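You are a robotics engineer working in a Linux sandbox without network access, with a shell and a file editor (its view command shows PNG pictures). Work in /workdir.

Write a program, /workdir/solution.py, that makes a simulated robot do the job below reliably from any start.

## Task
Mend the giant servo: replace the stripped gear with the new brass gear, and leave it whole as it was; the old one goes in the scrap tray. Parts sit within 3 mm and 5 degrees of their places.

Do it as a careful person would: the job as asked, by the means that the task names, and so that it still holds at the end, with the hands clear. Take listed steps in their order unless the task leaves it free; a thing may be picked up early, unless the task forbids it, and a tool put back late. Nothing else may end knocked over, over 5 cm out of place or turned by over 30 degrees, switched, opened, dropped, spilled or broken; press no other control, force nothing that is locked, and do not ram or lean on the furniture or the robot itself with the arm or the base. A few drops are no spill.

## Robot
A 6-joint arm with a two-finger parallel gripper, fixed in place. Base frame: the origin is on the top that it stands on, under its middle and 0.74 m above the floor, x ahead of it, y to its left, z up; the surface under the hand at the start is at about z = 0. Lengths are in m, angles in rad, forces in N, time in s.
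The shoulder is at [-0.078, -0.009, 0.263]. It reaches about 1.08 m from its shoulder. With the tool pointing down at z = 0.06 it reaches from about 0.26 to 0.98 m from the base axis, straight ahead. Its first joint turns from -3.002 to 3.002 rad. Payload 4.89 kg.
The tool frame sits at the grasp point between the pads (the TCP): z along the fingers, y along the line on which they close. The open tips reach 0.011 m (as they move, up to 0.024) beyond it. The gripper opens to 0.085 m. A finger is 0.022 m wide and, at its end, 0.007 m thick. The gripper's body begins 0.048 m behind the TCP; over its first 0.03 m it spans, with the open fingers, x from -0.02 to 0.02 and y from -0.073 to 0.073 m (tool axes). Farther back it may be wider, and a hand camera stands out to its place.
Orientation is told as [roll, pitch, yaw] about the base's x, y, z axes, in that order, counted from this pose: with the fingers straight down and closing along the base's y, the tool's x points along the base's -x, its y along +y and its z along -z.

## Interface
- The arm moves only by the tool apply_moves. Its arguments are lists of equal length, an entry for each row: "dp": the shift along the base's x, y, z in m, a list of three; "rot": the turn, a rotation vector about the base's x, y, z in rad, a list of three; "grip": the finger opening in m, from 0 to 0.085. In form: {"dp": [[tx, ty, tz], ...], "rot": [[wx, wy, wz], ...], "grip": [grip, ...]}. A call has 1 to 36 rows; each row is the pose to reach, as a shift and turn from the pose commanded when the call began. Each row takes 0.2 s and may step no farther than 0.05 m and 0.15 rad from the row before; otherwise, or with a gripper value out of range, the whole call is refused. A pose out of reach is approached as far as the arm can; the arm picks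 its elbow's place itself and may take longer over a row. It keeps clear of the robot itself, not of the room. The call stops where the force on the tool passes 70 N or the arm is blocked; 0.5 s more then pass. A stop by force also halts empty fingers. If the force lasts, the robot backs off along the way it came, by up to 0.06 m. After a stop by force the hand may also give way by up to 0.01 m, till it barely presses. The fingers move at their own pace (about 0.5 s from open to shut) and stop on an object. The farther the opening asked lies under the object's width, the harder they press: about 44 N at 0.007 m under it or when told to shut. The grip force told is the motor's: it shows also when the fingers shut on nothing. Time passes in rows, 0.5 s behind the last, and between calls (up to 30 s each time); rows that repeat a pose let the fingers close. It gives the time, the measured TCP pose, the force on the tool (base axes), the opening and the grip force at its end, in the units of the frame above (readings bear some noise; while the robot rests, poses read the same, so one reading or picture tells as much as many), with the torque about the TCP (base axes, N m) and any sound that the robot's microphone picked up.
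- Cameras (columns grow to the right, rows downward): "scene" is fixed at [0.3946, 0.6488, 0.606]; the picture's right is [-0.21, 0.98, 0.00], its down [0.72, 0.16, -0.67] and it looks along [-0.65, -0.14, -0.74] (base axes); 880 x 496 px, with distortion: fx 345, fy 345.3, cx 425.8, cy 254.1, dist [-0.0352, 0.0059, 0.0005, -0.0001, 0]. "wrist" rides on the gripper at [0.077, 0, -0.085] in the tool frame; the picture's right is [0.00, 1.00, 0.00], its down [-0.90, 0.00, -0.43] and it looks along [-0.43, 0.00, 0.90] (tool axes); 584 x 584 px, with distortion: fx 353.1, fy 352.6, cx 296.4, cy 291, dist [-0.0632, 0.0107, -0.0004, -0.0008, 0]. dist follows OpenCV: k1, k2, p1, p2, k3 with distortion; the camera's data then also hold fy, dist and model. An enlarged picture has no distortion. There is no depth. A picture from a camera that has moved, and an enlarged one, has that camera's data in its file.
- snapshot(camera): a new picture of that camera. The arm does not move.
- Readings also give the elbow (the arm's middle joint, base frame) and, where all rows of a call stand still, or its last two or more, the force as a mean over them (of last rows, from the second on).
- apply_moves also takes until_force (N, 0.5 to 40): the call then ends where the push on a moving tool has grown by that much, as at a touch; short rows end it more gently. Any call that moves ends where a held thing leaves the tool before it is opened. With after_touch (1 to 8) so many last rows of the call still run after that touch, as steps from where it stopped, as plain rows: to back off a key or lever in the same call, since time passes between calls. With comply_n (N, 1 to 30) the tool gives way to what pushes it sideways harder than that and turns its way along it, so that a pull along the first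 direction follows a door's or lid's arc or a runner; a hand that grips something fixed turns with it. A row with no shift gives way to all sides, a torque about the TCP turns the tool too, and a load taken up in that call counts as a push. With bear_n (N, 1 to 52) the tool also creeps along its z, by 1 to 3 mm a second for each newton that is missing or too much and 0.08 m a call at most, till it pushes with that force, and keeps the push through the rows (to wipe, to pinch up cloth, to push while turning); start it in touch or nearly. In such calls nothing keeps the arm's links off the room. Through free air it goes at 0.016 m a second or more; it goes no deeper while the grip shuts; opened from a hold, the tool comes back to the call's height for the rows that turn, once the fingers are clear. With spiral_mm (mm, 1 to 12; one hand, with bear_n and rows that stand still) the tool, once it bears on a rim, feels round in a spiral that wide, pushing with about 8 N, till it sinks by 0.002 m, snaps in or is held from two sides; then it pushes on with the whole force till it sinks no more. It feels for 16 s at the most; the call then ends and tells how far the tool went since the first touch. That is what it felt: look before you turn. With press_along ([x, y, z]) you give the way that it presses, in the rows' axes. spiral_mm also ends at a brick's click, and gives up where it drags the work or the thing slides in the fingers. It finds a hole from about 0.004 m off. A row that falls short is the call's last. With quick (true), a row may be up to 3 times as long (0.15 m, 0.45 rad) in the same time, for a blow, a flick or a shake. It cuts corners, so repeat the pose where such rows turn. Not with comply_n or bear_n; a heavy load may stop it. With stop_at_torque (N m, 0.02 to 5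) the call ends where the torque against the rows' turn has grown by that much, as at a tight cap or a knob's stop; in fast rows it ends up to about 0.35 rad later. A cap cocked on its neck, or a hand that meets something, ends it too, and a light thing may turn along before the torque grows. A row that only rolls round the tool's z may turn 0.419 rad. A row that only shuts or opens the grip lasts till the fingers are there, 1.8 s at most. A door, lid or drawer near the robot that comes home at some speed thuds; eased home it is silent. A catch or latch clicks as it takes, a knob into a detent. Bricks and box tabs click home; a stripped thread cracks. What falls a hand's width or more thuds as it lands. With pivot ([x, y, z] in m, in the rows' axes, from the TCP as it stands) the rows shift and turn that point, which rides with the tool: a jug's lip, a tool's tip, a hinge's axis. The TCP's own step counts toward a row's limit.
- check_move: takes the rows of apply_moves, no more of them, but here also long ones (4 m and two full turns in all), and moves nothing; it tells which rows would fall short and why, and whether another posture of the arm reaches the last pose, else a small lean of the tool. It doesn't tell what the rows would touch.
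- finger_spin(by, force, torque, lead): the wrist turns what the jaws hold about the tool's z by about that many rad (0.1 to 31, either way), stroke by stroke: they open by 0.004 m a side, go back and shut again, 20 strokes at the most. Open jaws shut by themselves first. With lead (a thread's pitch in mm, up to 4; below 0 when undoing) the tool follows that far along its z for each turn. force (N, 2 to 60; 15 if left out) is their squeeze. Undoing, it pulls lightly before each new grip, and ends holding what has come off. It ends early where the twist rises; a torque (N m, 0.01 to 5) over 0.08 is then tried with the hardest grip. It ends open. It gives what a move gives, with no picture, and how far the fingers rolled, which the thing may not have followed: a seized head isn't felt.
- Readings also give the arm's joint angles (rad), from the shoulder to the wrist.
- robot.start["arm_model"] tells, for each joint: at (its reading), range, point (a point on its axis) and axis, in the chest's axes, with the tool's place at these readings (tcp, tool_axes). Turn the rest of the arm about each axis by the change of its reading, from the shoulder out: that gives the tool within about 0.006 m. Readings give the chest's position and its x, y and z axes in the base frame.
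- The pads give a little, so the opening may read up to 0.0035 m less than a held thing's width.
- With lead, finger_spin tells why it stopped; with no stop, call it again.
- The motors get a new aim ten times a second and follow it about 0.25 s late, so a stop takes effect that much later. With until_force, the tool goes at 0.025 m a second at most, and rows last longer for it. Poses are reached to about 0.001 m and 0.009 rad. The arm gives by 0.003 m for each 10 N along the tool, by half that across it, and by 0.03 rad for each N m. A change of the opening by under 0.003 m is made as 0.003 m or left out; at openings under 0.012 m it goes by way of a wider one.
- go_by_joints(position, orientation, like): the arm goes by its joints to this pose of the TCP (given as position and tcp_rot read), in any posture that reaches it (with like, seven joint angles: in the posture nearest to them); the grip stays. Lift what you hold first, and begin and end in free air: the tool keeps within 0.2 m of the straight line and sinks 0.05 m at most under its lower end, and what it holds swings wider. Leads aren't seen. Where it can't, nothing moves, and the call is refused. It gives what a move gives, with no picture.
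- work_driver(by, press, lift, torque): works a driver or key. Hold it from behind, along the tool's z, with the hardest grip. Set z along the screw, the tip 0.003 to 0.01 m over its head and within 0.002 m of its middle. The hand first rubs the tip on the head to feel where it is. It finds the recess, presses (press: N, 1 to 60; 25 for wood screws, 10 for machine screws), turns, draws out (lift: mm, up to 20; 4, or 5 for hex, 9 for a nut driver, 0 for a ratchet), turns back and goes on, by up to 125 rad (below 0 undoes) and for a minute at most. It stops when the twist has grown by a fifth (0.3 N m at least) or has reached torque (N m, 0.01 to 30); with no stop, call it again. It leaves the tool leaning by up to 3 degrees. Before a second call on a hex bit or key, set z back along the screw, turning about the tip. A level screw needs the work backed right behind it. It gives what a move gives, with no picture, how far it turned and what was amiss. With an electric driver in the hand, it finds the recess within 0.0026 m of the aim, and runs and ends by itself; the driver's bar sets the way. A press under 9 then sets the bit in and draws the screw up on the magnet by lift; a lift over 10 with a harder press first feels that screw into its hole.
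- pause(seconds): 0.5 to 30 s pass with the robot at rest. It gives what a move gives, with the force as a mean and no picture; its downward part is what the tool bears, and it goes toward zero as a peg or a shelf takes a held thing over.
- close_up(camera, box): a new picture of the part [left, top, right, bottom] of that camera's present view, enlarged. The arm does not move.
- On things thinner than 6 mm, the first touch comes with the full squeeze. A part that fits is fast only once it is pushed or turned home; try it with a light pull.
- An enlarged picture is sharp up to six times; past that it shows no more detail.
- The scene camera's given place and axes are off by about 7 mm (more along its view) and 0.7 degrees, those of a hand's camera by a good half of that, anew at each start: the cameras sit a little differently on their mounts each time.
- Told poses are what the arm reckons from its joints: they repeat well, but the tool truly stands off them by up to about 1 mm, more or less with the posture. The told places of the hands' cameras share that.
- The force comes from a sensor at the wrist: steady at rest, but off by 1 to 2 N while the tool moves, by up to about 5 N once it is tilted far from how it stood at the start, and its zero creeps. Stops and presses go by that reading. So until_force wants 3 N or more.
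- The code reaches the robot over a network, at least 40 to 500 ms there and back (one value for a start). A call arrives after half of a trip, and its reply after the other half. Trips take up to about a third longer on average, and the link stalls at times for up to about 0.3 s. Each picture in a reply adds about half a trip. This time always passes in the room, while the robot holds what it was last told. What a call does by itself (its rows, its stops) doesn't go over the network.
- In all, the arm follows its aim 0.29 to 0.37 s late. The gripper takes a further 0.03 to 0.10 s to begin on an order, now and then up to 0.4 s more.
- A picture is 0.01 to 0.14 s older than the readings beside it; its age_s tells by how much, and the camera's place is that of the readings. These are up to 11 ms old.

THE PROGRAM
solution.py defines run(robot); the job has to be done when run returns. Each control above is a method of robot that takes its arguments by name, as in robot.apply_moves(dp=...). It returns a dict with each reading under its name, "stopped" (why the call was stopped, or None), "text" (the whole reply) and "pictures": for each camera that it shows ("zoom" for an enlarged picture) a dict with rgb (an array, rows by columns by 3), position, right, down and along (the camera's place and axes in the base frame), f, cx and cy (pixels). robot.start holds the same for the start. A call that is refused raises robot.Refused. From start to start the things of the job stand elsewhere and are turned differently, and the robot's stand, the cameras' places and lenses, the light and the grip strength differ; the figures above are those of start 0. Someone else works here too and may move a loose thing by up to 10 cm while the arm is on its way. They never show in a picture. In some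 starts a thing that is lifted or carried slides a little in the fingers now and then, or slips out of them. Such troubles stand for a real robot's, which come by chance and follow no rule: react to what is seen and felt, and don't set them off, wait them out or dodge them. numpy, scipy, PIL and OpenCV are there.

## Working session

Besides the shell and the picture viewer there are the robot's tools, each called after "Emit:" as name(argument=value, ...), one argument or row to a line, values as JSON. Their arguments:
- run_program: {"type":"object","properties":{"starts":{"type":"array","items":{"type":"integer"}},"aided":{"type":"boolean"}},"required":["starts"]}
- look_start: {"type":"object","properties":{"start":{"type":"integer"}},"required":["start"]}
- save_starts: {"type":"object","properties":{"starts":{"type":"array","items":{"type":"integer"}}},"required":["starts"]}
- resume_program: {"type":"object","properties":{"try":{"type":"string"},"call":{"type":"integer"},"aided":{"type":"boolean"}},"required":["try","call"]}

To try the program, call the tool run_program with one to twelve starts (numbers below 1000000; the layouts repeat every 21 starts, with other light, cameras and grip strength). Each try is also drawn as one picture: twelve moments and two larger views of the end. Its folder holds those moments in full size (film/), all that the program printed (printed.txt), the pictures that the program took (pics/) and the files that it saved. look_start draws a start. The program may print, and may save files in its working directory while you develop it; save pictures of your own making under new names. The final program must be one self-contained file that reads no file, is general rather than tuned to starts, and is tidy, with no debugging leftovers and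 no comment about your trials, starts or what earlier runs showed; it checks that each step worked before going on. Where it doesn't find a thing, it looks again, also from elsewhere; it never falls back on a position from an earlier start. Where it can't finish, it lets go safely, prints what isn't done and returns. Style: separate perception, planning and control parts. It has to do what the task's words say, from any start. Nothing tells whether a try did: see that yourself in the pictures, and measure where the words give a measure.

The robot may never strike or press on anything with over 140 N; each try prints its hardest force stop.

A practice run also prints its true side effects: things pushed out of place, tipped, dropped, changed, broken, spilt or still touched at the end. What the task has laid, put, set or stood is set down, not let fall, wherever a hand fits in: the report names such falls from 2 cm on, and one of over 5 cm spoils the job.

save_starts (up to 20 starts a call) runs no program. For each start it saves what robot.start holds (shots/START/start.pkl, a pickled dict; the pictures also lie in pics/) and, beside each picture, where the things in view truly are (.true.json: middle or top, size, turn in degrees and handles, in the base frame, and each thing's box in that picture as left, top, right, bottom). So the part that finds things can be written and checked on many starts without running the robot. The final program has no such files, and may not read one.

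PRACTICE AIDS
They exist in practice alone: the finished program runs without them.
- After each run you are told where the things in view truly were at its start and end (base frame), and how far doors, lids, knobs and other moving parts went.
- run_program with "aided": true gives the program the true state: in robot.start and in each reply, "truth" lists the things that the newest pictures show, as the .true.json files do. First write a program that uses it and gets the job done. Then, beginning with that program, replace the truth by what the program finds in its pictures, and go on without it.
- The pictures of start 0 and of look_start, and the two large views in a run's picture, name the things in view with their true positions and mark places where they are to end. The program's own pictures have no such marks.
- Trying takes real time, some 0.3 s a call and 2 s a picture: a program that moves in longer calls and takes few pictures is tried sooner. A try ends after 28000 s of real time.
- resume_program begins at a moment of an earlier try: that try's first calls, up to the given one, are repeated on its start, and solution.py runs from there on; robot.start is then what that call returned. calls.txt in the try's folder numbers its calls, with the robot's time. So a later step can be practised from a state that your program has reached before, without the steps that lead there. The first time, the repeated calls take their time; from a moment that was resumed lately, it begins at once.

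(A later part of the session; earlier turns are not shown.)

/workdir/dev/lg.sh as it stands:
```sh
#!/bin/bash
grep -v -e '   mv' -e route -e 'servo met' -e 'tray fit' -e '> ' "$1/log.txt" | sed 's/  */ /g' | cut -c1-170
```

Emit:
run_program(
  starts=[111,107,17,1],
  aided=true,
)

```text
start 111: the program ran to its end; ended at 3011 s after 1559 calls; force stops 0; side effects: none; picture: runs/018_start111/film.png
truly, at the start (base frame, m): new brass gear middle [0.698, -0.472, -0.054], turned 41.0 degrees; gear cover middle [0.693, -0.57, 0.003], turned -90.0 degrees; horn disc middle [0.693, -0.593, 0.021], turned -90.0 degrees; scrap tray top [0.572, -0.713, -0.056], turned -75.0 degrees
truly, at the end (base frame, m): new brass gear middle [0.698, -0.472, -0.054], turned 41.0 degrees; gear cover middle [0.563, -0.52, -0.049], turned -90.0 degrees; horn disc middle [0.563, -0.543, -0.031], turned -90.0 degrees; stripped gear middle [0.693, -0.575, 0.003], turned -90.0 degrees; scrap tray top [0.572, -0.713, -0.056], turned -75.0 degrees; servo leaflet middle [0.911, -0.452, 0.073], turned -105.0 degrees; scrap tray middle [0.572, -0.713, -0.049], turned -75.0 degrees; rover aerial middle [0.745, -0.877, -0.016], turned -90.0 degrees; aerial block middle [0.745, -0.877, -0.053], turned -90.0 degrees; rover receiver middle [0.673, -0.883, -0.052], turned -100.0 degrees; rover wheel middle [0.69, -0.955, -0.028], turned 113.0 degrees
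Trying again, since the horn disc does not stay where it was seen.
Trying again, since there is no way to grip the horn disc.
Stopped, since the output gear is not to be seen. Not done: take out the output gear; put the stripped gear in the scrap tray; fit the brass gear; put back the output gear; put back the gear cover; put back the horn disc; see that the stripped gear is still in the tray.
t 3011.1 pics 787 cpu 1295

start 107: the program ran to its end; ended at 731 s after 701 calls; force stops 0; side effects: none; picture: runs/018_start107/film.png
truly, at the start (base frame, m): new brass gear middle [0.777, -0.653, -0.054], turned 177.0 degrees; gear cover middle [0.693, -0.57, 0.003], turned -90.0 degrees; horn disc middle [0.693, -0.593, 0.021], turned -90.0 degrees; scrap tray top [0.595, -0.714, -0.056], turned -127.0 degrees
truly, at the end (base frame, m): new brass gear middle [0.777, -0.653, -0.054], turned 177.0 degrees; gear cover middle [0.693, -0.57, 0.003], turned -90.0 degrees; horn disc middle [0.693, -0.593, 0.021], turned -90.0 degrees; scrap tray top [0.595, -0.714, -0.056], turned -127.0 degrees; scrap tray middle [0.595, -0.714, -0.049], turned -127.0 degrees; servo leaflet middle [0.969, -0.61, 0.073], turned -103.0 degrees; rover aerial middle [0.745, -0.877, -0.016], turned -90.0 degrees; aerial block middle [0.745, -0.877, -0.053], turned -90.0 degrees; rover receiver middle [0.673, -0.883, -0.052], turned -100.0 degrees; rover wheel middle [0.69, -0.955, -0.028], turned 113.0 degrees
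Trying again, since the fingers missed the horn disc.
Trying again, since the fingers missed the horn disc.
Trying again, since the fingers missed the horn disc.
Trying again, since the fingers missed the horn disc.
Trying again, since the fingers missed the horn disc.
Trying again, since the fingers missed the horn disc.
Stopped, since the fingers missed the horn disc. Not done: take off the horn disc; take off the gear cover; take out the output gear; put the stripped gear in the scrap tray; fit the brass gear; put back the output gear; put back the gear cover; put back the horn disc; see that the stripped gear is still in the tray.
t 730.6 pics 460 cpu 218

start 17: the program ran to its end; ended at 1342 s after 717 calls; force stops 0; side effects: none; picture: runs/018_start17/film.png
truly, at the start (base frame, m): new brass gear middle [0.094, 0.634, -0.054], turned 162.0 degrees; gear cover middle [0.054, 0.752, 0.003], turned 45.0 degrees; horn disc middle [0.071, 0.768, 0.021], turned 45.0 degrees; scrap tray top [0.137, 0.916, -0.056], turned -10.0 degrees
truly, at the end (base frame, m): new brass gear middle [0.058, 0.755, 0.003], turned 165.0 degrees; gear cover middle [0.127, 0.504, -0.049], turned 48.0 degrees; horn disc middle [0.143, 0.521, -0.031], turned -180.0 degrees; stripped gear middle [0.137, 0.915, -0.05], turned 73.0 degrees; scrap tray top [0.137, 0.916, -0.056], turned -10.0 degrees; scrap tray middle [0.137, 0.916, -0.049], turned -10.0 degrees; servo leaflet middle [-0.16, 0.911, 0.073], turned 47.0 degrees; rover aerial middle [0.235, 1.006, -0.016], turned 45.0 degrees; aerial block middle [0.235, 1.006, -0.053], turned 45.0 degrees; rover receiver middle [0.29, 0.959, -0.052], turned 35.0 degrees; rover wheel middle [0.329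, 1.022, -0.028], turned -112.0 degrees
Trying again, since the horn disc does not sit in its place.
Trying again, since no spot stays free for the horn disc.
Trying again, since no spot stays free for the horn disc.
Trying again, since no spot stays free for the horn disc.
Trying again, since no spot stays free for the horn disc.
Trying again, since no spot stays free for the horn disc.
Stopped, since no spot stays free for the horn disc. Not done: put back the horn disc; see that the stripped gear is still in the tray.
t 1341.7 pics 230 cpu 284

start 1: the program ran to its end; ended at 2093 s after 1178 calls; force stops 0; side effects: none; picture: runs/018_start1/film.png
truly, at the start (base frame, m): new brass gear middle [0.505, -0.003, 0.006], turned 10.0 degrees; gear cover middle [0.52, -0.057, 0.063], turned 0.0 degrees; horn disc middle [0.543, -0.057, 0.081], turned 0.0 degrees; scrap tray top [0.651, 0.003, 0.004], turned -83.0 degrees; servo leaflet middle [0.51, 0.215, 0.133], turned -3.0 degrees
truly, at the end (base frame, m): new brass gear middle [0.505, -0.003, 0.006], turned 10.0 degrees; output gear middle [0.39, -0.047, 0.015], turned 0.0 degrees; gear cover middle [0.49, -0.187, 0.011], turned 0.0 degrees; horn disc middle [0.368, -0.125, 0.016], turned -92.0 degrees; stripped gear middle [0.651, 0.002, 0.01], turned 0.0 degrees; scrap tray top [0.651, 0.003, 0.004], turned -83.0 degrees; scrap tray middle [0.651, 0.003, 0.011], turned -83.0 degrees; servo leaflet middle [0.51, 0.215, 0.133], turned -3.0 degrees; rover aerial middle [0.827, -0.005, 0.044], turned 0.0 degrees; aerial block middle [0.827, -0.005, 0.007], turned 0.0 degrees; rover receiver middle [0.833, -0.077, 0.008], turned -10.0 degrees; rover wheel middle [0.905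, -0.06, 0.032], turned -157.0 degrees
Trying again, since the horn disc does not stay where it was seen.
Trying again, since the fingers met something over the brass gear.
Trying again, since the fingers met something over the brass gear.
Trying again, since the fingers met something over the brass gear.
Trying again, since the fingers met something over the brass gear.
Trying again, since the fingers met something over the brass gear.
Trying again, since the fingers met something over the brass gear.
Stopped, since the fingers met something over the brass gear. Not done: fit the brass gear; put back the output gear; put back the gear cover; put back the horn disc; see that the stripped gear is still in the tray.
t 2093.3 pics 499 cpu 645
```

```bash
cd /workdir; dev/lg.sh runs/018_start107 | head -50; echo; dev/lg.sh runs/018_start111 | head -40
```

```text
 29.7 cal 5 met 0.80 mount [1.46 1.85 2.49] lean [-0.18 0.33 0. ] servo [ 693.27 -570.73 -61.24] -90.4 off [ 0.27 -0.73 -1.24]
 29.7 = choose_grip (0, 0, 0.032) 0.0s
 34.2 rest 8 horn disc met 0.00 r 0.008 shift [-0.04 -0.05 -0.07] err [ 0.04 -0.17 -0.47] yaw -1.0 tilt 0.2/0 0.2s
 37.2 rest 10 horn disc met 0.13 r 0.045 shift [ 3.28 -1.67 -0.07] err [ 61.65 87.07 -75.52] yaw -21.7 tilt 0.0/0 0.2s
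 37.2 rest 11 horn disc met 0.00 r 0.008 shift [-0.08 -0.95 -0.11] err [ 0.93 -0.21 -0.51] yaw -0.4 tilt 0.1/0 0.2s
 37.2 rest 12 horn disc met 0.00 r 0.045 shift [ -0.25 -23.97 -0.38] err [ 0.97 -0.24 -0.78] yaw -0.3 tilt 0.1/0 0.2s
 37.2 rest 13 horn disc met 0.22 r 0.045 shift [ 4.95 10.52 0.43] err [283.42 -15.5 -75.03] yaw 14.3 tilt 0.1/0 0.3s
 37.2 rest 14 horn disc met 0.00 r 0.045 shift [ 2.11 -15.57 0. ] err [ 15.56 2.06 -75.45] yaw 11.6 tilt 0.0/0 0.2s
 37.2 rest 15 horn disc met 0.00 r 0.045 shift [ 43.95 -22.46 0.85] err [ 22.68 -36.05 -74.6 ] yaw 11.2 tilt 0.0/0 0.2s
 37.2 rest 16 horn disc met 0.06 r 0.045 shift [10.82 26.85 0.13] err [ 53.08 11.01 -75.32] yaw 7.0 tilt 0.0/0 0.2s
 37.2 rest 17 horn disc met 0.00 r 0.045 shift [-25.53 -9.09 0.22] err [-70.75 -26.11 -75.23] yaw -20.1 tilt 0.0/0 0.2s
 37.2 rest 18 horn disc met 0.07 r 0.045 shift [-22.95 -6.11 0.08] err [ 5.76 56.95 -75.37] yaw 14.1 tilt 0.0/0 0.3s
 37.2 rest 19 horn disc met 0.20 r 0.045 shift [ 26.73 -24.9 -0.29] err [105.23 -52.77 -75.75] yaw 8.3 tilt 0.0/0 0.2s
 37.2 rest 20 horn disc met 0.08 r 0.045 shift [ 22.81 -15.49 0.11] err [-64.15 -57.73 -75.34] yaw -14.1 tilt 0.0/0 0.2s
 37.2 rest 21 horn disc met 0.09 r 0.045 shift [-22.72 -39.53 0.41] err [-40.83 56.89 -75.04] yaw -14.6 tilt 0.0/0 0.2s
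 37.2 rest 22 horn disc met 0.14 r 0.045 shift [ 29.89 -38.33 0.03] err [ 37.16 189.98 -75.43] yaw 8.9 tilt 0.0/0 0.2s
 37.2 rest 23 horn disc met 0.08 r 0.045 shift [23.89 48.53 -0.09] err [111.81 -55.56 -75.54] yaw 19.0 tilt 0.0/0 0.2s
 37.2 rest 24 horn disc met 0.05 r 0.045 shift [-14.76 -48.68 0.03] err [ 129.76 -174.1 -75.42] yaw -19.3 tilt 0.0/0 0.2s
 37.2 rest 25 horn disc met 0.16 r 0.045 shift [31.42 -0.57 -0.23] err [ 79.39 191.78 -75.68] yaw -20.4 tilt 0.1/0 0.2s
 37.2 rest 26 horn disc met 0.09 r 0.045 shift [ 49.74 -24.76 -0.83] err [-56.54 209.25 -76.28] yaw 14.9 tilt 0.0/0 0.2s
 37.2 rest 27 horn disc met 0.08 r 0.045 shift [ 11.01 -21.45 -0.02] err [ 182.37 -148.01 -75.47] yaw 2.8 tilt 0.0/0 0.2s
 37.2 rest 28 horn disc met 0.23 r 0.045 shift [ 41.98 -23.86 -2.32] err [182.61 202.97 -77.78] yaw -21.6 tilt 0.1/0 0.2s
 50.8 rest 30 horn disc met 0.12 r 0.045 shift [-1.47 -1.85 -0.38] err [ 63.22 83.09 -75.83] yaw 15.0 tilt 0.0/0 0.2s
 50.8 rest 31 horn disc met 0.94 r 0.008 shift [ 0.27 -1.56 -0.39] err [ 1.55 0.14 -0.79] yaw -0.4 tilt 0.1/0 0.2s
 50.8 = choose_grip (0, 0, 0.032) 0.0s
 57.3 rest 32 horn disc met 0.00 r 0.008 shift [0.17 1.36 0.38] err [ 0.18 0.31 -0.41] yaw -0.9 tilt 0.2/0 0.2s
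 60.3 rest 34 horn disc met 0.11 r 0.045 shift [-0.4 -1.75 -0.29] err [ 61.24 83.84 -75.75] yaw -2.6 tilt 0.1/0 0.2s
 60.3 rest 35 horn disc met 0.00 r 0.008 shift [-0.03 -0.52 -0.33] err [ 0.51 -0.17 -0.73] yaw -0.4 tilt 0.1/0 0.2s
 60.3 rest 36 horn disc met 0.00 r 0.045 shift [ -0.19 -23.53 -0.41] err [ 0.53 -0.19 -0.81] yaw -0.3 tilt 0.0/0 0.3s
 60.3 rest 37 horn disc met 0.23 r 0.045 shift [ 5.4 9.85 -1.01] err [284.03 -15.65 -76.47] yaw 14.7 tilt 0.0/0 0.4s
 60.3 rest 38 horn disc met 0.00 r 0.045 shift [ 1.67 -12.81 0. ] err [ 14.36 1.89 -75.45] yaw 11.6 tilt 0.0/0 0.2s
 60.3 rest 39 horn disc met 0.00 r 0.045 shift [ 43.57 -20.76 -0.05] err [ 22.54 -36.16 -75.5 ] yaw 5.8 tilt 0.0/0 0.2s
 60.3 rest 40 horn disc met 0.09 r 0.045 shift [26.55 44.55 -0.31] err [ 36.84 26.91 -75.77] yaw 2.1 tilt 0.0/0 0.2s
 60.3 rest 41 horn disc met 0.00 r 0.045 shift [-25.71 -7.32 -0.42] err [-70.97 -26.02 -75.87] yaw 21.4 tilt 0.0/0 0.2s
 60.3 rest 42 horn disc met 0.07 r 0.045 shift [-23.2 -6.83 -0.09] err [ 8.04 56.98 -75.54] yaw -12.5 tilt 0.0/0 0.2s
 60.3 rest 43 horn disc met 0.17 r 0.045 shift [ 26.56 -22.78 -0.24] err [104.66 -52.67 -75.69] yaw -15.3 tilt 0.0/0 0.2s
 60.3 rest 44 horn disc met 0.08 r 0.045 shift [ 22.59 -18.19 0.02] err [-59.9 -57.65 -75.43] yaw 2.5 tilt 0.0/0 0.2s
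 60.3 rest 45 horn disc met 0.08 r 0.045 shift [-22.75 -21.97 -0. ] err [-56.82 57.03 -75.45] yaw -11.8 tilt 0.0/0 0.2s
 60.3 rest 46 horn disc met 0.11 r 0.045 shift [ 27.1 -33.3 0.36] err [ 33.69 187.45 -75.09] yaw -16.6 tilt 0.0/0 0.2s
 60.3 rest 47 horn disc met 0.00 r 0.045 shift [-34.29 -26.27 0. ] err [ 188.53 -113. -75.45] yaw -6.4 tilt 0.0/0 0.2s
 60.3 rest 48 horn disc met 0.08 r 0.045 shift [ 24.35 -48.89 0.04] err [ 131.28 -134.71 -75.41] yaw -12.7 tilt 0.0/0 0.2s
 60.3 rest 49 horn disc met 0.16 r 0.045 shift [18.61 16.23 -0.15] err [ 64.22 179.14 -75.61] yaw 13.1 tilt 0.1/0 0.2s
 60.3 rest 50 horn disc met 0.09 r 0.045 shift [ 49.93 -21.92 -0.73] err [-57.82 209.71 -76.18] yaw 21.1 tilt 0.0/0 0.2s
 60.3 rest 51 horn disc met 0.07 r 0.045 shift [ 12.68 -19.67 -0.02] err [ 182.13 -146.07 -75.47] yaw 8.6 tilt 0.0/0 0.2s
 60.3 rest 52 horn disc met 0.23 r 0.045 shift [ 41.82 -21.41 -2.15] err [181.71 203.07 -77.61] yaw -20.8 tilt 0.1/0 0.2s
 73.7 rest 54 horn disc met 0.12 r 0.045 shift [-0.52 -0.58 -0.06] err [ 61.94 84.2 -75.51] yaw -19.1 tilt 0.0/0 0.2s
 73.7 rest 55 horn disc met 0.00 r 0.008 shift [ 0.53 -1.17 -0.33] err [ 1.15 0.39 -0.73] yaw -0.3 tilt 0.1/0 0.2s
 73.7 rest 56 horn disc met 0.00 r 0.045 shift [ 0.38 -24.13 -0.19] err [ 1.12 0.39 -0.59] yaw -0.3 tilt 0.1/0 0.2s
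 73.7 rest 57 horn disc met 0.20 r 0.045 shift [-2.41 13.65 0.01] err [281.94 -20.72 -75.44] yaw -8.4 tilt 0.0/0 0.2s
 73.7 rest 58 horn disc met 0.00 r 0.045 shift [13.35 -1.5 0. ] err [ 2.97 13.49 -75.45] yaw -15.4 tilt 0.0/0 0.2s

 1.0 CHECK would fall short: row 3 (row 3: the arm would meet the robot's body; short by 0.016 m and 0.0 rad; another posture of the arm reaches the last pose)
 31.1 cal 5 met 0.88 mount [-2.62 1.33 -7.6 ] lean [-0.13 -0.13 0. ] servo [ 693.41 -570.43 -60.14] -89.9 off [ 0.41 -0.43 -0.14]
 31.1 = choose_grip (0, 0, 0.032) 0.0s
 35.9 rest 8 horn disc met 0.00 r 0.008 shift [ 0.04 -0.17 -0.41] err [ 0.17 0.09 -0.81] yaw 0.8 tilt 0.0/0 0.2s
 39.0 rest 10 horn disc met 0.14 r 0.045 shift [-2.54 9.77 -0.19] err [-124.53 4.91 -75.64] yaw 21.6 tilt 0.0/0 0.2s
 39.0 rest 11 horn disc met 0.00 r 0.008 shift [ 0.55 -0.16 -0.39] err [ 0.14 0.61 -0.79] yaw 0.6 tilt 0.2/0 0.2s
 39.0 rest 12 horn disc met 0.00 r 0.045 shift [ 0.59 -23.2 -0.76] err [ 0.2 0.58 -1.16] yaw 0.1 tilt 0.1/0 0.2s
 39.0 rest 13 horn disc met 0.21 r 0.045 shift [ 4.1 9.83 -0.9 ] err [283.02 -14.79 -76.35] yaw 15.3 tilt 0.1/0 0.3s
 39.0 rest 14 horn disc met 0.00 r 0.045 shift [ 3.89 -14.61 -0. ] err [ 14.61 3.91 -75.45] yaw -14.9 tilt 0.0/0 0.2s
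 39.0 rest 15 horn disc met 0.04 r 0.045 shift [ 23.35 -15.58 0.02] err [ 15.43 -56.63 -75.43] yaw -21.9 tilt 0.0/0 0.2s
 39.0 rest 16 horn disc met 0.03 r 0.045 shift [13.35 28.1 0.06] err [ 51.93 13.27 -75.39] yaw -21.4 tilt 0.0/0 0.2s
 39.0 rest 17 horn disc met 0.09 r 0.045 shift [ 4.09 38.92 -0.14] err [-118.91 4.45 -75.59] yaw -11.4 tilt 0.0/0 0.2s
 39.0 rest 18 horn disc met 0.13 r 0.045 shift [ 9.3 -34.44 -1.11] err [ 34.67 89.26 -76.56] yaw 16.4 tilt 0.0/0 0.2s
 39.0 rest 19 horn disc met 0.02 r 0.045 shift [-29.82 0.47 -0.08] err [ 79.24 -109.97 -75.53] yaw 5.9 tilt 0.0/0 0.2s
 39.0 rest 20 horn disc met 0.00 r 0.045 shift [45.1 -8.52 -0.86] err [-71.57 -34.66 -76.31] yaw -7.9 tilt 0.0/0 0.2s
 39.0 rest 21 horn disc met 0.08 r 0.045 shift [ 8.35 42.18 -0.12] err [ 38.05 88.3 -75.57] yaw -0.6 tilt 0.0/0 0.3s
 39.0 rest 22 horn disc met 0.11 r 0.045 shift [ 33.75 -26.43 -1.47] err [-53.28 113.95 -76.92] yaw 18.1 tilt 0.0/0 0.2s
 39.0 rest 23 horn disc met 0.17 r 0.045 shift [ 3.8 -35.44 -0.61] err [-124.55 4.18 -76.05] yaw -2.6 tilt 0.0/0 0.3s
 39.0 rest 24 horn disc met 0.31 r 0.045 shift [-24.58 4.71 0.27] err [ -4.36 135.49 -75.18] yaw -15.3 tilt 0.0/0 0.2s
 39.0 rest 25 horn disc met 0.00 r 0.045 shift [-15.88 -29.8 -0. ] err [189.55 -96.32 -75.45] yaw -2.9 tilt 0.0/0 0.2s
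 39.0 rest 26 horn disc met 0.10 r 0.045 shift [ 50.54 -34.09 0.15] err [-125.57 130.93 -75.3 ] yaw 19.2 tilt 0.0/0 0.2s
 39.0 rest 27 horn disc met 0.03 r 0.045 shift [ 0.59 -11.44 0.17] err [ 91.02 -159.59 -75.28] yaw -14.9 tilt 0.0/0 0.2s
 39.0 rest 28 horn disc met 0.14 r 0.045 shift [28.63 15.87 -0.36] err [ 64.62 188.52 -75.82] yaw -11.3 tilt 0.1/0 0.2s
 39.0 rest 29 horn disc met 0.13 r 0.045 shift [-2.6 14.02 0.2 ] err [-93.6 157.7 -75.25] yaw -12.1 tilt 0.1/0 0.2s
 39.0 rest 30 horn disc met 0.06 r 0.045 shift [ 38.63 -53.59 0.27] err [ 213.27 -121.86 -75.19] yaw 3.1 tilt 0.0/0 0.2s
 39.0 rest 31 horn disc met 0.09 r 0.045 shift [-20.95 -52.14 0.4 ] err [212.5 138.55 -75.06] yaw -20.9 tilt 0.0/0 0.2s
 39.0 rest 32 horn disc met 0.19 r 0.045 shift [-29.76 -28.83 1.75] err [-130.83 130.63 -73.7 ] yaw -12.4 tilt 0.1/0 0.3s
 56.3 rest 34 horn disc met 0.14 r 0.045 shift [-2.28 5.05 -0.22] err [-121.99 4.03 -75.66] yaw -20.9 tilt 0.0/0 0.2s
 56.3 rest 35 horn disc met 0.00 r 0.008 shift [ 0.18 -0.55 -0.52] err [ 0.55 0.24 -0.92] yaw 0.4 tilt 0.1/0 0.2s
 56.3 rest 36 horn disc met 0.00 r 0.045 shift [ 0.25 -23.59 -0.77] err [ 0.59 0.25 -1.17] yaw 0.2 tilt 0.1/0 0.2s
 56.3 rest 37 horn disc met 0.14 r 0.045 shift [ 2.17 14.12 0.3 ] err [280.17 -15.93 -75.15] yaw 15.1 tilt 0.0/0 0.2s
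 56.3 rest 38 horn disc met 0.00 r 0.045 shift [12.83 -5.35 -0. ] err [ 5.38 12.87 -75.45] yaw -14.9 tilt 0.0/0 0.2s
 56.3 rest 39 horn disc met 0.04 r 0.045 shift [21.51 19.91 0.12] err [-20.06 -58.38 -75.33] yaw -8.7 tilt 0.0/0 0.2s
 56.3 rest 40 horn disc met 0.00 r 0.045 shift [-28.55 50.85 0.33] err [ 29.07 -28.57 -75.12] yaw 4.3 tilt 0.0/0 0.2s
 56.3 rest 41 horn disc met 0.09 r 0.045 shift [ 4.55 42.5 -0.26] err [-122.49 4.93 -75.71] yaw -20.2 tilt 0.0/0 0.2s
 56.3 rest 42 horn disc met 0.17 r 0.045 shift [ 10.01 -27.07 -0.95] err [ 27.3 89.99 -76.4 ] yaw -11.0 tilt 0.0/0 0.2s
 56.3 rest 43 horn disc met 0.07 r 0.045 shift [-25.87 -0.22 0.08] err [ 79.94 -106.02 -75.37] yaw -9.1 tilt 0.0/0 0.2s
 56.3 rest 44 horn disc met 0.05 r 0.045 shift [47.94 21.01 0.06] err [-101.09 -31.74 -75.39] yaw -13.7 tilt 0.0/0 0.2s
 56.3 rest 45 horn disc met 0.06 r 0.045 shift [-24.3 52.92 -0.45] err [ 27.22 55.69 -75.9 ] yaw 7.8 tilt 0.0/0 0.2s
 56.3 rest 46 horn disc met 0.15 r 0.045 shift [48.88 14.18 0.4 ] err [-93.85 129.18 -75.05] yaw 1.9 tilt 0.1/0 0.2s
```

```bash
cd /workdir; dev/lg.sh runs/018_start107 | grep -v -e 'met 0\.[012]' | sed -n 1,40p; echo; dev/lg.sh runs/018_start17 | grep -v -e 'met 0\.[012]' | cut -c1-150 | head -70
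```

```text
 29.7 cal 5 met 0.80 mount [1.46 1.85 2.49] lean [-0.18 0.33 0. ] servo [ 693.27 -570.73 -61.24] -90.4 off [ 0.27 -0.73 -1.24]
 29.7 = choose_grip (0, 0, 0.032) 0.0s
 50.8 rest 31 horn disc met 0.94 r 0.008 shift [ 0.27 -1.56 -0.39] err [ 1.55 0.14 -0.79] yaw -0.4 tilt 0.1/0 0.2s
 50.8 = choose_grip (0, 0, 0.032) 0.0s
 73.7 rest 72 horn disc met 0.40 r 0.045 shift [ 54.32 -12.86 0.04] err [173.09 215.52 -75.42] yaw 5.6 tilt 0.0/0 0.2s
 136.6 fallen 98 horn disc met 0.66 at [23. 0. 75.05] r 0.008 err [0.6 0.18 2.92] yaw 18.0 tilt 179.6/0 7.4s
 148.0 rest 100 horn disc met 0.65 r 0.02 shift [-0.08 0.31 -0.6 ] err [0.27 0.13 2.32] yaw 8.5 tilt 179.8/0 0.2s
 148.0 = choose_grip (0, -38, 0.032) 0.0s
 153.1 rest 101 horn disc met 0.65 r 0.008 shift [-0.25 -0.09 0.45] err [ 0.45 -0.11 2.77] yaw -8.4 tilt 179.3/0 0.2s
 160.4 TROUBLE the fingers missed the horn disc [([0.693, -0.593, 0.021], 0)] [ 693.7 -582.8 36.4]
 165.4 rest 103 horn disc met 0.65 r 0.02 shift [ 0.3 -0.06 -0.21] err [0.43 0.17 2.55] yaw -19.2 tilt 179.8/0 0.2s
 165.4 = choose_grip (0, -38, 0.032) 0.0s
 170.3 rest 104 horn disc met 0.65 r 0.008 shift [-0.42 0.4 0.28] err [ 0.12 -0.23 2.83] yaw 2.4 tilt 179.2/0 0.2s
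 177.6 TROUBLE the fingers missed the horn disc [([0.693, -0.593, 0.021], 0)] [ 693.2 -582. 37. ]
 182.5 rest 106 horn disc met 0.65 r 0.02 shift [ 0.41 -0.28 -0.31] err [0.31 0.17 2.52] yaw 6.0 tilt 179.9/0 0.2s
 182.5 = choose_grip (0, -38, 0.032) 0.0s
 187.6 rest 107 horn disc met 0.65 r 0.008 shift [-0.25 0.01 0.43] err [ 0.38 -0.07 2.95] yaw -0.4 tilt 179.2/0 0.2s
 195.2 TROUBLE the fingers missed the horn disc [([0.693, -0.593, 0.021], 0)] [ 693. -582. 36.3]
 217.4 rest 151 horn disc met 0.41 r 0.045 shift [ 54.29 -15. 0.2 ] err [173.98 215.29 -75.26] yaw 0.8 tilt 0.0/0 0.2s
 258.5 fallen 174 horn disc met 0.30 at [83.03 84.44 -0. ] r 0.045 err [ 21.45 36.6 -72.38] yaw 13.6 tilt 75.2/0 8.4s
 281.4 fallen 177 horn disc met 0.66 at [23. 0. 75.05] r 0.008 err [ 0.44 -0.18 2.8 ] yaw 21.0 tilt 179.6/0 8.2s
 310.3 rest 219 horn disc met 0.42 r 0.045 shift [ 54.53 -14.16 0.25] err [173.31 215.41 -75.21] yaw -17.9 tilt 0.0/0 0.2s
 351.5 fallen 242 horn disc met 0.36 at [82.7 84.23 -0. ] r 0.045 err [ 24.34 39.3 -83.71] yaw 10.7 tilt 85.0/0 8.6s
 374.6 fallen 245 horn disc met 0.66 at [23. 0. 75.05] r 0.008 err [0.38 0.32 2.84] yaw 17.3 tilt 179.8/0 8.0s
 386.6 rest 247 horn disc met 0.65 r 0.02 shift [-0.24 0.13 -0.57] err [0.24 0.09 2.27] yaw -17.4 tilt 179.8/0 0.2s
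 386.6 = choose_grip (0, -38, 0.032) 0.0s
 391.8 rest 248 horn disc met 0.64 r 0.008 shift [-0.3 0.13 0.73] err [ 0.19 -0.19 3. ] yaw 15.1 tilt 179.3/0 0.2s
 399.1 TROUBLE the fingers missed the horn disc [([0.693, -0.593, 0.021], 0)] [ 693.2 -582.1 36.4]
 404.0 rest 250 horn disc met 0.64 r 0.02 shift [ 0.21 -0.28 -0.58] err [0.4 0.01 2.42] yaw -5.6 tilt 179.9/0 0.2s
 404.0 = choose_grip (0, -38, 0.032) 0.0s
 408.9 rest 251 horn disc met 0.64 r 0.008 shift [-0.29 0.28 0.87] err [ 0.2 -0.27 3.29] yaw -5.1 tilt 179.3/0 0.2s
 416.2 TROUBLE the fingers missed the horn disc [([0.693, -0.593, 0.021], 0)] [ 693.3 -581.9 36.8]
 437.5 rest 293 horn disc met 0.41 r 0.045 shift [ 53.96 -14.7 0.26] err [173.51 214.76 -75.19] yaw -16.8 tilt 0.0/0 0.2s
 501.7 fallen 319 horn disc met 0.66 at [23. 0. 75.05] r 0.008 err [0.28 0.03 2.44] yaw -2.1 tilt 179.7/0 8.1s
 530.7 rest 361 horn disc met 0.41 r 0.045 shift [ 53.66 -14.57 0.2 ] err [173.51 214.79 -75.25] yaw 22.1 tilt 0.0/0 0.2s
 571.2 fallen 384 horn disc met 0.35 at [82.96 83.74 -0. ] r 0.045 err [ 23.6 37.63 -83.35] yaw 21.4 tilt 78.7/0 8.0s
 593.6 fallen 387 horn disc met 0.66 at [23. 0. 75.05] r 0.008 err [0.56 0.24 2.23] yaw 16.3 tilt 179.5/0 7.6s
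 621.2 rest 428 horn disc met 0.41 r 0.045 shift [ 52.91 -13.73 0.41] err [172.96 214.26 -75.04] yaw -0.9 tilt 0.0/0 0.2s
 684.7 fallen 454 horn disc met 0.66 at [23. 0. 75.05] r 0.008 err [0.08 0.02 2.93] yaw 6.9 tilt 179.4/0 7.5s
 696.0 rest 456 horn disc met 0.65 r 0.02 shift [-0.07 -0.3 -0.71] err [ 0.43 -0.03 2.22] yaw -5.0 tilt 179.8/0 0.2s

 33.9 cal 5 met 0.88 mount [ 0.25 2.74 -2.77] lean [ 0.1 -0.1 0. ] servo [ 54.33 752.01 -59.81] 45.0 off [0.33 0.01 0.19]
 33.9 = choose_grip (0, 0, 0.032) 0.0s
 123.7 fallen 75 horn disc met 0.67 at [23. 0. 75.05] r 0.008 err [-0.15 0.79 2.56] yaw -7.1 tilt 179.7/0 7.9s
 136.4 rest 77 horn disc met 0.66 r 0.02 shift [ 0.06 -0.07 -0.28] err [-0.19 0.68 2.28] yaw 14.9 tilt 179.9/0 0.2s
 136.4 = choose_grip (0, -38, 0.032) 0.0s
 142.8 rest 78 horn disc met 0.66 r 0.008 shift [-0.23 -0.08 0.48] err [-0.34 0.8 2.76] yaw -8.6 tilt 179.4/0 0.2s
 153.8 = choose_spot (array([ 49.4 , -134.39, 0. ]), 0, 'pitch', 51, 'tilt', 92) 0.0s
 193.3 fallen 83 horn disc met 0.50 at [ 46.7 -131.49 0. ] r 0.045 err [-0.49 0.5 0.07] yaw -11.4 tilt 91.1/90 8.7s
 268.0 fallen 92 horn disc met 0.37 at [317.48 -18.99 -0. ] r 0.045 err [310.63 126.5 2.44] yaw -6.2 tilt 61.7/90 9.1s
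 294.3 fallen 95 horn disc met 0.31 at [ -1.49 -77.61 0. ] r 0.045 err [-65.63 97.01 -17.18] yaw -0.7 tilt 76.5/90 7.6s
 317.3 fallen 98 horn disc met 0.39 at [ 55.11 -21.08 -0. ] r 0.045 err [ 6.55 129.15 18.32] yaw 10.1 tilt 83.2/90 7.7s
 340.5 fallen 101 horn disc met 0.44 at [-58.02 -21. 0. ] r 0.045 err [-108.16 132.37 5.63] yaw -1.0 tilt 86.3/90 8.0s
 365.2 fallen 104 horn disc met 0.34 at [168.25 -21.16 -0. ] r 0.045 err [112.77 144.62 -10.33] yaw 12.7 tilt 93.3/90 7.7s
 436.0 fallen 113 horn disc met 0.34 at [111.72 35.45 -0. ] r 0.045 err [ 80.38 190.86 -12.24] yaw -10.6 tilt 95.1/90 8.3s
 490.0 fallen 120 horn disc met 0.54 at [ 45. -129.31 0. ] r 0.045 err [-0.1 0.28 -0.28] yaw -11.1 tilt 91.6/90 8.9s
 540.6 fallen 126 horn disc met 0.40 at [316.23 -17.94 -0. ] r 0.045 err [314.2 130.15 -3.07] yaw -6.3 tilt 63.4/90 8.4s
 589.8 fallen 132 horn disc met 0.39 at [ 55.11 -21.08 -0. ] r 0.045 err [ 6.2 129.11 19.56] yaw -11.3 tilt 82.0/90 8.4s
 613.7 fallen 135 horn disc met 0.46 at [-58.02 -21. 0. ] r 0.045 err [-89.25 132.61 20.14] yaw -21.5 tilt 64.3/90 8.2s
 638.6 fallen 138 horn disc met 0.38 at [168.25 -21.16 -0. ] r 0.045 err [112.29 147.04 -22.1 ] yaw -4.5 tilt 78.3/90 8.1s
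 685.7 fallen 144 horn disc met 0.34 at [111.72 35.45 -0. ] r 0.045 err [113.9 143.68 -12.17] yaw 3.8 tilt 95.7/90 8.3s
 709.6 fallen 147 horn disc met 0.37 at [55.19 92.06 -0. ] r 0.045 err [ -0.64 167.52 -18.98] yaw -6.4 tilt 74.2/90 7.5s
 737.8 fallen 151 horn disc met 0.56 at [ 45.52 -132.95 0. ] r 0.045 err [-0.12 0.7 -0.17] yaw -0.0 tilt 91.7/90 8.5s
 737.8 = choose_grip (0, 0, 0.0378) 0.0s
 752.7 rest 152 gear cover met 0.84 r 0.008 shift [ 0.09 -0.1 0.04] err [ 0.01 -0.13 0.34] yaw 0.1 tilt 0.0/0 0.7s
 765.2 = choose_spot (array([-155.58, -28.17, 0. ]), 0, 'pitch', 0, 'tilt', 0) 0.0s
 775.6 held 154 gear cover met 0.86 shift [0.03 0.08 0.02] turn -0.1 tilt 0.3 err [-0.56 0.98 -0.08] yaw -0.0 tilt 0.2/0 0.4s
 786.2 rest 155 gear cover met 0.89 r 0.008 shift [-0.03 -0.22 -0.2 ] err [0.35 0.4 0.13] yaw -0.2 tilt 0.1/0 0.7s
 786.2 = choose_grip (0, 0, 0.0254) 0.0s
 792.2 rest 156 output gear met 0.76 r 0.008 shift [-0.13 -0.35 -0.14] err [-0.66 0.57 -0.39] yaw 0.1 tilt 0.0/0 0.6s
 804.0 = choose_spot (array([ -0.06, -84.85, 0. ]), 0, 'pitch', 0, 'tilt', 0) 0.0s
 814.4 held 158 output gear met 0.61 shift [-0.3 0.47 -0.19] turn 0.1 tilt 1.7 err [ 0.44 0.12 -0. ] yaw 0.2 tilt 1.7/2 0.5s
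 825.1 rest 159 output gear met 0.77 r 0.008 shift [-0.23 0.52 -0.26] err [-0.01 0.73 -0.56] yaw 0.2 tilt 0.0/0 0.7s
 825.1 = choose_grip (0, 0, 0.0097) 0.0s
 831.3 rest 160 stripped gear met 0.68 r 0.008 shift [ 0.32 0.27 -0.51] err [ 0.47 0.68 -0.86] yaw 0.0 tilt 0.0/0 0.6s
 845.9 held 162 stripped gear met 0.63 shift [-0.27 0.08 -0.18] turn 4.4 tilt 0.2 err [ 0.84 0.11 -1.05] yaw 0.5 tilt 5.1/5 0.3s
 845.9 = into_tray (array([ 0.23, 0.44, 34.17]), 0, 0) 0.0s
 863.8 rest 164 stripped gear met 0.76 r 0.045 shift [-0.28 -0.26 0.15] err [0.17 1.15 0.34] yaw -0.3 tilt 0.1/0 0.6s
 869.2 rest 167 brass gear met 0.75 r 0.045 shift [ 1.44 -0.49 -1.96] err [ 0.11 0.63 -1.71] yaw 0.4 tilt 0.1/0 0.5s
 875.3 rest 169 brass gear met 0.88 r 0.02 shift [-0.63 0.09 1.56] err [-0.27 1.15 -0.15] yaw 0.4 tilt 0.0/0 0.7s
 875.3 = choose_grip (0, 0, 0.0097) 0.0s
 883.5 rest 170 brass gear met 0.88 r 0.008 shift [ 0.32 -0.01 -0.1 ] err [-0.06 0.91 -0.25] yaw 0.5 tilt 0.1/0 0.6s
 898.9 held 171 brass gear met 0.83 shift [-0.17 0.09 -0.11] turn -0.8 tilt 0.1 err [ 1.18 0.8 -0.14] yaw 0.0 tilt 0.4/1 0.3s
 905.7 = height_over_seat -0.6 lat [ 0.63 0.31 -0.59] 0.0s
 909.2 rest 172 brass gear met 0.88 r 0.008 shift [-0.32 0.61 -0.54] err [ 0.25 1.35 -0.89] yaw -0.3 tilt 0.2/0 0.6s
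 913.1 rest 174 output gear met 0.75 r 0.02 shift [0.31 0.16 0.05] err [ 0.28 0.64 -0.51] yaw 0.1 tilt 0.1/0 0.9s
 913.1 = choose_grip (0, 0, 0.0254) 0.0s
 921.8 rest 175 output gear met 0.74 r 0.008 shift [-0.47 -0.09 0.03] err [-0.08 0.88 -0.48] yaw 0.2 tilt 0.0/0 0.8s
 937.6 held 176 output gear met 0.63 shift [-0.21 0.81 -0.13] turn 0.1 tilt 3.3 err [ 0.57 0.28 -0.96] yaw -0.0 tilt 3.4/3 0.5s
 944.4 = height_over_seat -0.6 lat [ 0.17 0.05 -0.59] 0.0s
 948.1 rest 177 output gear met 0.78 r 0.008 shift [-0.01 0.22 -0.29] err [ 0.53 0.18 -0.54] yaw -0.1 tilt 0.0/0 0.7s
 952.5 rest 179 gear cover met 0.84 r 0.02 shift [0.15 0.41 0.16] err [0.74 0.59 0.29] yaw -0.1 tilt 0.1/0 0.4s
 952.5 = choose_grip (0, 0, 0.0378) 0.0s
 960.6 rest 180 gear cover met 0.90 r 0.008 shift [-0.01 -0.2 -0.31] err [ 0.58 0.45 -0.02] yaw -0.1 tilt 0.1/0 0.7s
 976.0 held 181 gear cover met 0.83 shift [0.92 0.08 2.57] turn -0.1 tilt 0.3 err [-0.63 1.2 0.12] yaw -0.2 tilt 0.5/0 0.4s
 982.9 = height_over_seat 1.9 lat [-0.14 0.15 1.93] 0.0s
 989.2 rest 182 gear cover met 0.83 r 0.008 shift [0.22 0.1 0.17] err [ 0.24 -0.09 0.47] yaw -0.2 tilt 0.1/0 0.7s
 993.3 rest 184 horn disc met 0.64 r 0.02 shift [-0.16 -0.54 0.37] err [-0.62 0.42 0.33] yaw -0.1 tilt 90.5/90 0.2s
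 993.3 = choose_grip (1, 32, 0.032) 0.0s
1001.9 rest 185 horn disc met 0.44 r 0.008 shift [ 0.09 0.06 -0. ] err [-0.52 0.41 0.14] yaw 11.2 tilt 92.4/90 0.2s
1012.2 = choose_spot (array([ -63.73, -134.31, 0. ]), 0, 'pitch', -30, 'tilt', 30) 0.0s
1050.8 fallen 190 horn disc met 0.95 at [ -67.06 -131.27 0. ] r 0.045 err [ 0.67 0.6 -0.31] yaw 0.2 tilt 0.2/0 8.5s
1063.9 rest 192 horn disc met 0.92 r 0.02 shift [ 0.09 0.17 -0.8 ] err [ 0.82 0.67 -1.1 ] yaw 0.5 tilt 0.2/0 0.2s
1063.9 CHECK would fall short: row 8, 9, 10 (row 8: joint 6 at its end (1 is at the shoulder); short by 0.001 m and 0.401 rad; another posture of the 
1063.9 = choose_grip (-130, 0, 0.032) 0.1s
1075.7 rest 193 horn disc met 0.84 r 0.008 shift [-0.11 -0.5 0.36] err [ 0.39 0.39 -0.74] yaw 0.8 tilt 0.2/0 0.2s
1094.7 held 194 horn disc met 0.74 shift [-0.23 -0.06 -0.16] turn -1.3 tilt 1.0 err [-0.29 0.28 -0.49] yaw -0.4 tilt 0.8/1 0.2s
1099.9 = height_over_seat 1.0 lat [0.11 0.81 1.02] 0.0s
1124.1 fallen 199 horn disc met 0.66 at [23. 0. 75.05] r 0.008 err [0.44 0.48 2.6 ] yaw -3.6 tilt 179.6/0 7.3s
1124.1 TROUBLE the horn disc does not sit in its place [([0.07, 0.768, 0.021], 0)] [ 70. 769.1 175. ]
1135.9 rest 201 horn disc met 0.66 r 0.02 shift [ 0.2 -0.08 -0.36] err [0.48 0.27 2.24] yaw 21.8 tilt 179.9/0 0.2s
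```

```bash
cd /workdir; dev/lg.sh runs/018_start1 | grep -v -e 'met 0\.[012]' | cut -c1-150 | sed -n 1,200p | grep -n -B12 -A8 -m1 'met something'; echo;  dev/lg.sh runs/018_start111 | grep -v -e 'met 0\.[012]' | cut -c1-150 | head -30
```

```text
75-1848.3 = choose_spot (array([-130.05, 9.38, 0.01]), 0, 'pitch', 0, 'tilt', 0) 0.0s
76-1857.1 held 468 output gear met 0.58 shift [ 0.03 -0.26 0.02] turn -0.0 tilt 1.1 err [ 0.34 -0.27 -0.35] yaw -0.3 tilt 1.3/2 0.5s
77-1866.7 rest 469 output gear met 0.75 r 0.008 shift [-0.29 0.43 0.32] err [ 0.42 -0.56 -0.43] yaw -0.3 tilt 0.1/0 0.7s
78-1866.7 = choose_grip (0, 0, 0.0097) 0.0s
79-1872.5 rest 470 stripped gear met 0.69 r 0.008 shift [ 0.29 -0.26 -0.63] err [ 0.29 -0.3 -0.98] yaw -0.2 tilt 0.2/0 0.5s
80-1887.8 held 473 stripped gear met 0.67 shift [-0.17 -0.1 -0.12] turn 0.3 tilt 0.9 err [-0.01 0.08 -0.27] yaw 0.0 tilt 0.9/1 0.3s
81-1887.8 = into_tray (array([ 0.03, 0.26, 34. ]), 0, 1) 0.0s
82-1903.6 rest 475 stripped gear met 0.78 r 0.045 shift [ 0.5 -0.2 -0.7] err [ 0.51 0.38 -0.46] yaw -0.3 tilt 0.1/0 0.5s
83-1907.9 rest 478 brass gear met 0.82 r 0.045 shift [ 1.05 1.22 -0.5 ] err [ 0.65 0.07 -0.25] yaw 0.1 tilt 0.0/0 0.5s
84-1912.8 rest 480 brass gear met 0.85 r 0.02 shift [-0.53 -0.53 -0.09] err [ 0.12 -0.47 -0.34] yaw 0.1 tilt 0.2/0 0.7s
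85-1912.8 = choose_grip (-90, 0, 0.0097) 0.2s
86-1923.4 rest 481 brass gear met 0.89 r 0.008 shift [-0.39 -0.67 0.04] err [-0.29 -1.16 -0.31] yaw 0.0 tilt 0.4/0 0.6s
87:1929.2 TROUBLE the fingers met something over the brass gear [([0.505, -0.003, 0.006], 0)] [505.1 -3.8 31.7]
88-1938.4 rest 483 brass gear met 0.85 r 0.02 shift [0.15 0.81 0.14] err [-0.11 -0.34 -0.17] yaw 0.0 tilt 0.2/0 0.6s
89-1938.4 = choose_grip (-90, 0, 0.0097) 0.2s
90-1949.1 rest 484 brass gear met 0.89 r 0.008 shift [-0.13 -0.7 -0.25] err [-0.27 -1.05 -0.42] yaw 0.1 tilt 0.4/0 0.5s
91-1955.0 TROUBLE the fingers met something over the brass gear [([0.505, -0.003, 0.006], 0)] [505. -3.9 31.8]
92-1964.3 rest 486 brass gear met 0.84 r 0.02 shift [0.36 0.64 0.28] err [ 0.1 -0.39 -0.14] yaw 0.1 tilt 0.1/0 0.7s
93-1964.3 = choose_grip (-90, 0, 0.0097) 0.2s
94-1975.2 rest 487 brass gear met 0.88 r 0.008 shift [-0.17 -0.56 -0.32] err [-0.08 -0.97 -0.47] yaw 0.1 tilt 0.5/0 0.5s
95-1980.9 TROUBLE the fingers met something over the brass gear [([0.505, -0.003, 0.006], 0)] [504.8 -3.7 31.7]

 1.0 CHECK would fall short: row 3 (row 3: the arm would meet the robot's body; short by 0.016 m and 0.0 rad; another posture of the arm reaches the l
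 31.1 cal 5 met 0.88 mount [-2.62 1.33 -7.6 ] lean [-0.13 -0.13 0. ] servo [ 693.41 -570.43 -60.14] -89.9 off [ 0.41 -0.43 -0.14]
 31.1 = choose_grip (0, 0, 0.032) 0.0s
 39.0 rest 24 horn disc met 0.31 r 0.045 shift [-24.58 4.71 0.27] err [ -4.36 135.49 -75.18] yaw -15.3 tilt 0.0/0 0.2s
 102.7 fallen 82 horn disc met 0.59 at [-93.43 6.86 0. ] r 0.045 err [-78.03 0.07 -85.32] yaw 21.3 tilt 70.8/0 8.0s
 118.0 rest 99 horn disc met 0.31 r 0.045 shift [-26.47 3.65 -0.3 ] err [ 72.79 -106.77 -75.75] yaw -8.9 tilt 0.1/0 0.2s
 178.7 fallen 150 horn disc met 0.68 at [-98.79 6.39 0. ] r 0.045 err [-78.23 -2.09 -86.07] yaw 18.2 tilt 72.8/0 8.5s
 194.5 rest 169 horn disc met 0.30 r 0.045 shift [-22.8 -11.01 -0.72] err [ 7.84 134.9 -76.17] yaw -20.7 tilt 0.0/0 0.2s
 254.7 fallen 219 horn disc met 0.54 at [-98.12 6.37 0. ] r 0.045 err [-78.41 1.46 -85.63] yaw 21.4 tilt 72.9/0 8.7s
 323.9 fallen 228 horn disc met 0.48 at [-60.53 -2.12 0. ] r 0.045 err [-65.39 0.74 -44.91] yaw -18.7 tilt 65.0/0 8.3s
 346.8 fallen 231 horn disc met 0.33 at [-60.74 -82.12 0. ] r 0.045 err [-89.91 -24.38 -73.7 ] yaw -1.1 tilt 106.8/0 8.3s
 369.5 fallen 234 horn disc met 0.45 at [19.47 -2.33 -0. ] r 0.045 err [ 35.04 0.06 -49.47] yaw -11.2 tilt 75.9/0 8.0s
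 392.1 fallen 237 horn disc met 0.33 at [-60.32 77.88 0. ] r 0.045 err [-58.07 104.79 -79.47] yaw -3.8 tilt 80.1/0 8.2s
 437.0 fallen 243 horn disc met 0.31 at [ 19.26 -82.33 0. ] r 0.045 err [ -6.74 -35.82 -82.64] yaw 0.5 tilt 79.1/0 8.1s
 459.7 fallen 246 horn disc met 0.37 at [19.68 77.67 -0. ] r 0.045 err [-49.79 106.15 -76.88] yaw -14.8 tilt 103.8/0 8.5s
 506.0 fallen 252 horn disc met 0.57 at [99.47 -2.54 -0. ] r 0.045 err [ 36.98 1.95 -88.3 ] yaw 0.0 tilt 90.1/0 8.9s
 519.1 rest 254 horn disc met 0.32 r 0.02 shift [-1.12 -4.35 -0.27] err [ 41.34 1.07 -88.36] yaw -2.5 tilt 87.9/0 0.1s
 607.8 fallen 325 horn disc met 0.55 at [ 0. 0. 75.05] r 0.045 err [ 0.99 0.51 -1.11] yaw 9.1 tilt 25.3/0 8.8s
 607.8 TROUBLE the horn disc does not stay where it was seen [([0.693, -0.593, 0.021], 0)] [ 693.4 -570.2 174.6]
 624.1 rest 343 horn disc met 0.30 r 0.045 shift [-25.83 8.72 0.59] err [ -5.03 135.01 -74.86] yaw -15.2 tilt 0.0/0 0.2s
 733.4 fallen 405 horn disc met 0.61 at [-97.82 5.55 0. ] r 0.045 err [-78.89 0.07 -80.84] yaw 22.2 tilt 71.6/0 8.0s
 808.5 fallen 474 horn disc met 0.59 at [-98.51 6.47 0. ] r 0.045 err [-78.44 2.26 -83.72] yaw -0.8 tilt 72.3/0 8.3s
 821.1 rest 476 horn disc met 0.42 r 0.02 shift [-1.64 -0.97 0.14] err [-77.49 0.57 -83.54] yaw 21.4 tilt 71.9/0 0.1s
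 821.1 TROUBLE there is no way to grip the horn disc [([0.693, -0.593, 0.021], 0)] [ 695. -509.9 74.8]
 821.1 = choose_grip (0, 0, 0.0378) 0.0s
 825.6 rest 477 gear cover met 0.63 r 0.008 shift [ 0.13 0.15 -0.13] err [-0.15 0.12 0.17] yaw 0.1 tilt 0.1/0 0.6s
 836.5 = choose_spot (array([ -50.34, -129.87, 0. ]), 0, 'pitch', 0, 'tilt', 0) 0.0s
 845.5 held 479 gear cover met 0.65 shift [ 0.04 -0.03 0.02] turn 0.0 tilt 0.0 err [ 0.21 -0.14 0.14] yaw 0.1 tilt 0.1/0 0.4s
 854.6 rest 480 gear cover met 0.70 r 0.008 shift [ 0.04 -0.2 -0.07] err [ 0.31 -0.19 0.17] yaw 0.1 tilt 0.1/0 0.6s
 854.6 = choose_grip (0, 0, 0.0254) 0.0s
```

```bash
cd /workdir; dev/lg.sh runs/018_start17 | grep -v -e 'met 0\.[012]' | cut -c1-230 | sed -n 71,90p; grep -A14 'rest 481' runs/018_start1/log.txt | cut -c1-200 | sed 's/  */ /g'; ls runs/018_start17 | tail -30 | tr '\n' ' '
```

```text
1135.9 = choose_grip (0, -38, 0.032) 0.0s
1142.5 rest 202 horn disc met 0.66 r 0.008 shift [-0.33 -0.31 0.65] err [0.1 0.29 2.89] yaw -19.8 tilt 179.3/0 0.2s
1153.9 = choose_spot (array([ -35.45, -134.33, 0. ]), 0, 'pitch', 51, 'tilt', 92) 0.0s
1157.5 = choose_spot (array([-176.81, -49.37, 0. ]), 0, 'pitch', 51, 'tilt', 92) 0.1s
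1165.4 = choose_spot (array([-141.37, 70.81, 0. ]), 0, 'pitch', 51, 'tilt', 92) 0.0s
1172.6 = choose_spot (array([-134.51, -219.11, 0. ]), 0, 'pitch', 51, 'tilt', 92) 0.1s
1180.9 TROUBLE no spot stays free for the horn disc [([0.138, 0.526, 0.053], 39)] [139.4 528.1 74.8]
1180.9 = choose_spot (array([-141.48, -84.75, 0. ]), 0, 'pitch', 51, 'tilt', 92) 0.0s
1184.6 = choose_spot (array([ 42.25, -254.59, 0. ]), 0, 'pitch', 51, 'tilt', 92) 0.7s
1193.1 = choose_spot (array([ 21.12, -134.37, 0. ]), 0, 'pitch', 51, 'tilt', 92) 0.0s
1200.2 = choose_spot (array([ -42.61, -254.53, 0. ]), 0, 'pitch', 51, 'tilt', 92) 0.0s
1207.7 TROUBLE no spot stays free for the horn disc [([0.228, 0.567, 0.053], 39)] [229.3 568.5 74.2]
1207.7 = choose_spot (array([ -28.38, -141.4 , 0. ]), 46, 'pitch', 51, 'tilt', 92) 0.3s
1211.6 = choose_spot (array([ 190.82, -134.49, -0. ]), -46, 'pitch', 51, 'tilt', 92) 0.9s
1216.9 = choose_spot (array([-127.42, -197.9 , 0. ]), -46, 'pitch', 51, 'tilt', 92) 0.8s
1226.3 = choose_spot (array([-169.75, -56.45, 0. ]), 0, 'pitch', 51, 'tilt', 92) 0.0s
1230.1 TROUBLE no spot stays free for the horn disc [([-0.002, 0.616, 0.053], 39)] [ -0.5 617.3 74.7]
1230.1 = choose_spot (array([-155.51, 70.82, 0. ]), 0, 'pitch', 51, 'tilt', 92) 0.0s
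1233.8 = choose_spot (array([-141.47, -70.61, 0. ]), 0, 'pitch', 51, 'tilt', 92) 0.2s
1241.4 = choose_spot (array([-113.29, -212.05, 0. ]), 0, 'pitch', 51, 'tilt', 92) 0.0s
1923.4 rest 481 brass gear met 0.89 r 0.008 shift [-0.39 -0.67 0.04] err [-0.29 -1.16 -0.31] yaw 0.0 tilt 0.4/0 0.6s
1925.6 mv 2 [-0.41 -0.69 0. ] {} p [0.5046, -0.0038, 0.0598] F [2.7, 0.5, -0.8] gap 0.0255 []
1927.7 mv 6 [ 0. 0. -25.06] {'until_force': 6} p [0.505, -0.0039, 0.0349] F [2.3, 0.5, -1.0] gap 0.0255 []
1929.2 mv 3 [ 0. 0. -6.] {'until_force': 4} p [0.5051, -0.0038, 0.0317] F [1.7, 1.7, -0.6] gap 0.0255 ['stopped in row 3: the force on the tool changed by as much as was aske']
1929.2 TROUBLE the fingers met something over the brass gear [([0.505, -0.003, 0.006], 0)] [505.1 -3.8 31.7]
1934.3 mv 21 [ 0. 0. 103.06] {'until_force': 30} p [0.5044, -0.0039, 0.1346] F [2.3, 0.3, -2.3] gap 0.0255 []
1934.3 > pick brass gear
1934.3 > locate brass gear
1934.3 = route 135 135 0.0s
1938.4 mv 15 [0.03 0.04 0. ] {} p [0.5048, -0.0039, 0.135] F [1.9, -0.1, -0.9] gap 0.0255 []
1938.4 tray fit 0.80 [ 0.54 -11.78 -11.27] 0.3s
1938.4 rest 483 brass gear met 0.85 r 0.02 shift [0.15 0.81 0.14] err [-0.11 -0.34 -0.17] yaw 0.0 tilt 0.2/0 0.6s
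1938.4 = choose_grip (-90, 0, 0.0097) 0.2s
1938.4 = route 135 135 0.0s
1945.0 mv 15 [0.16 0.78 0. ] {} p [0.5057, -0.0038, 0.1347] F [2.3, 0.1, -0.8] gap 0.0255 []
223_wide.jpg 223_wide.pkl 224_map.jpg 224_wide.jpg 224_wide.pkl 225_map.jpg 225_wide.jpg 225_wide.pkl 226_map.jpg 226_wide.jpg 226_wide.pkl 227_map.jpg 227_wide.jpg 227_wide.pkl 228_map.jpg 228_wide.jpg 228_wide.pkl 229_map.jpg 229_wide.jpg 229_wide.pkl 230_map.jpg 230_wide.jpg 230_wide.pkl calls.txt film film.png log.txt pics printed.txt solution.py 
```

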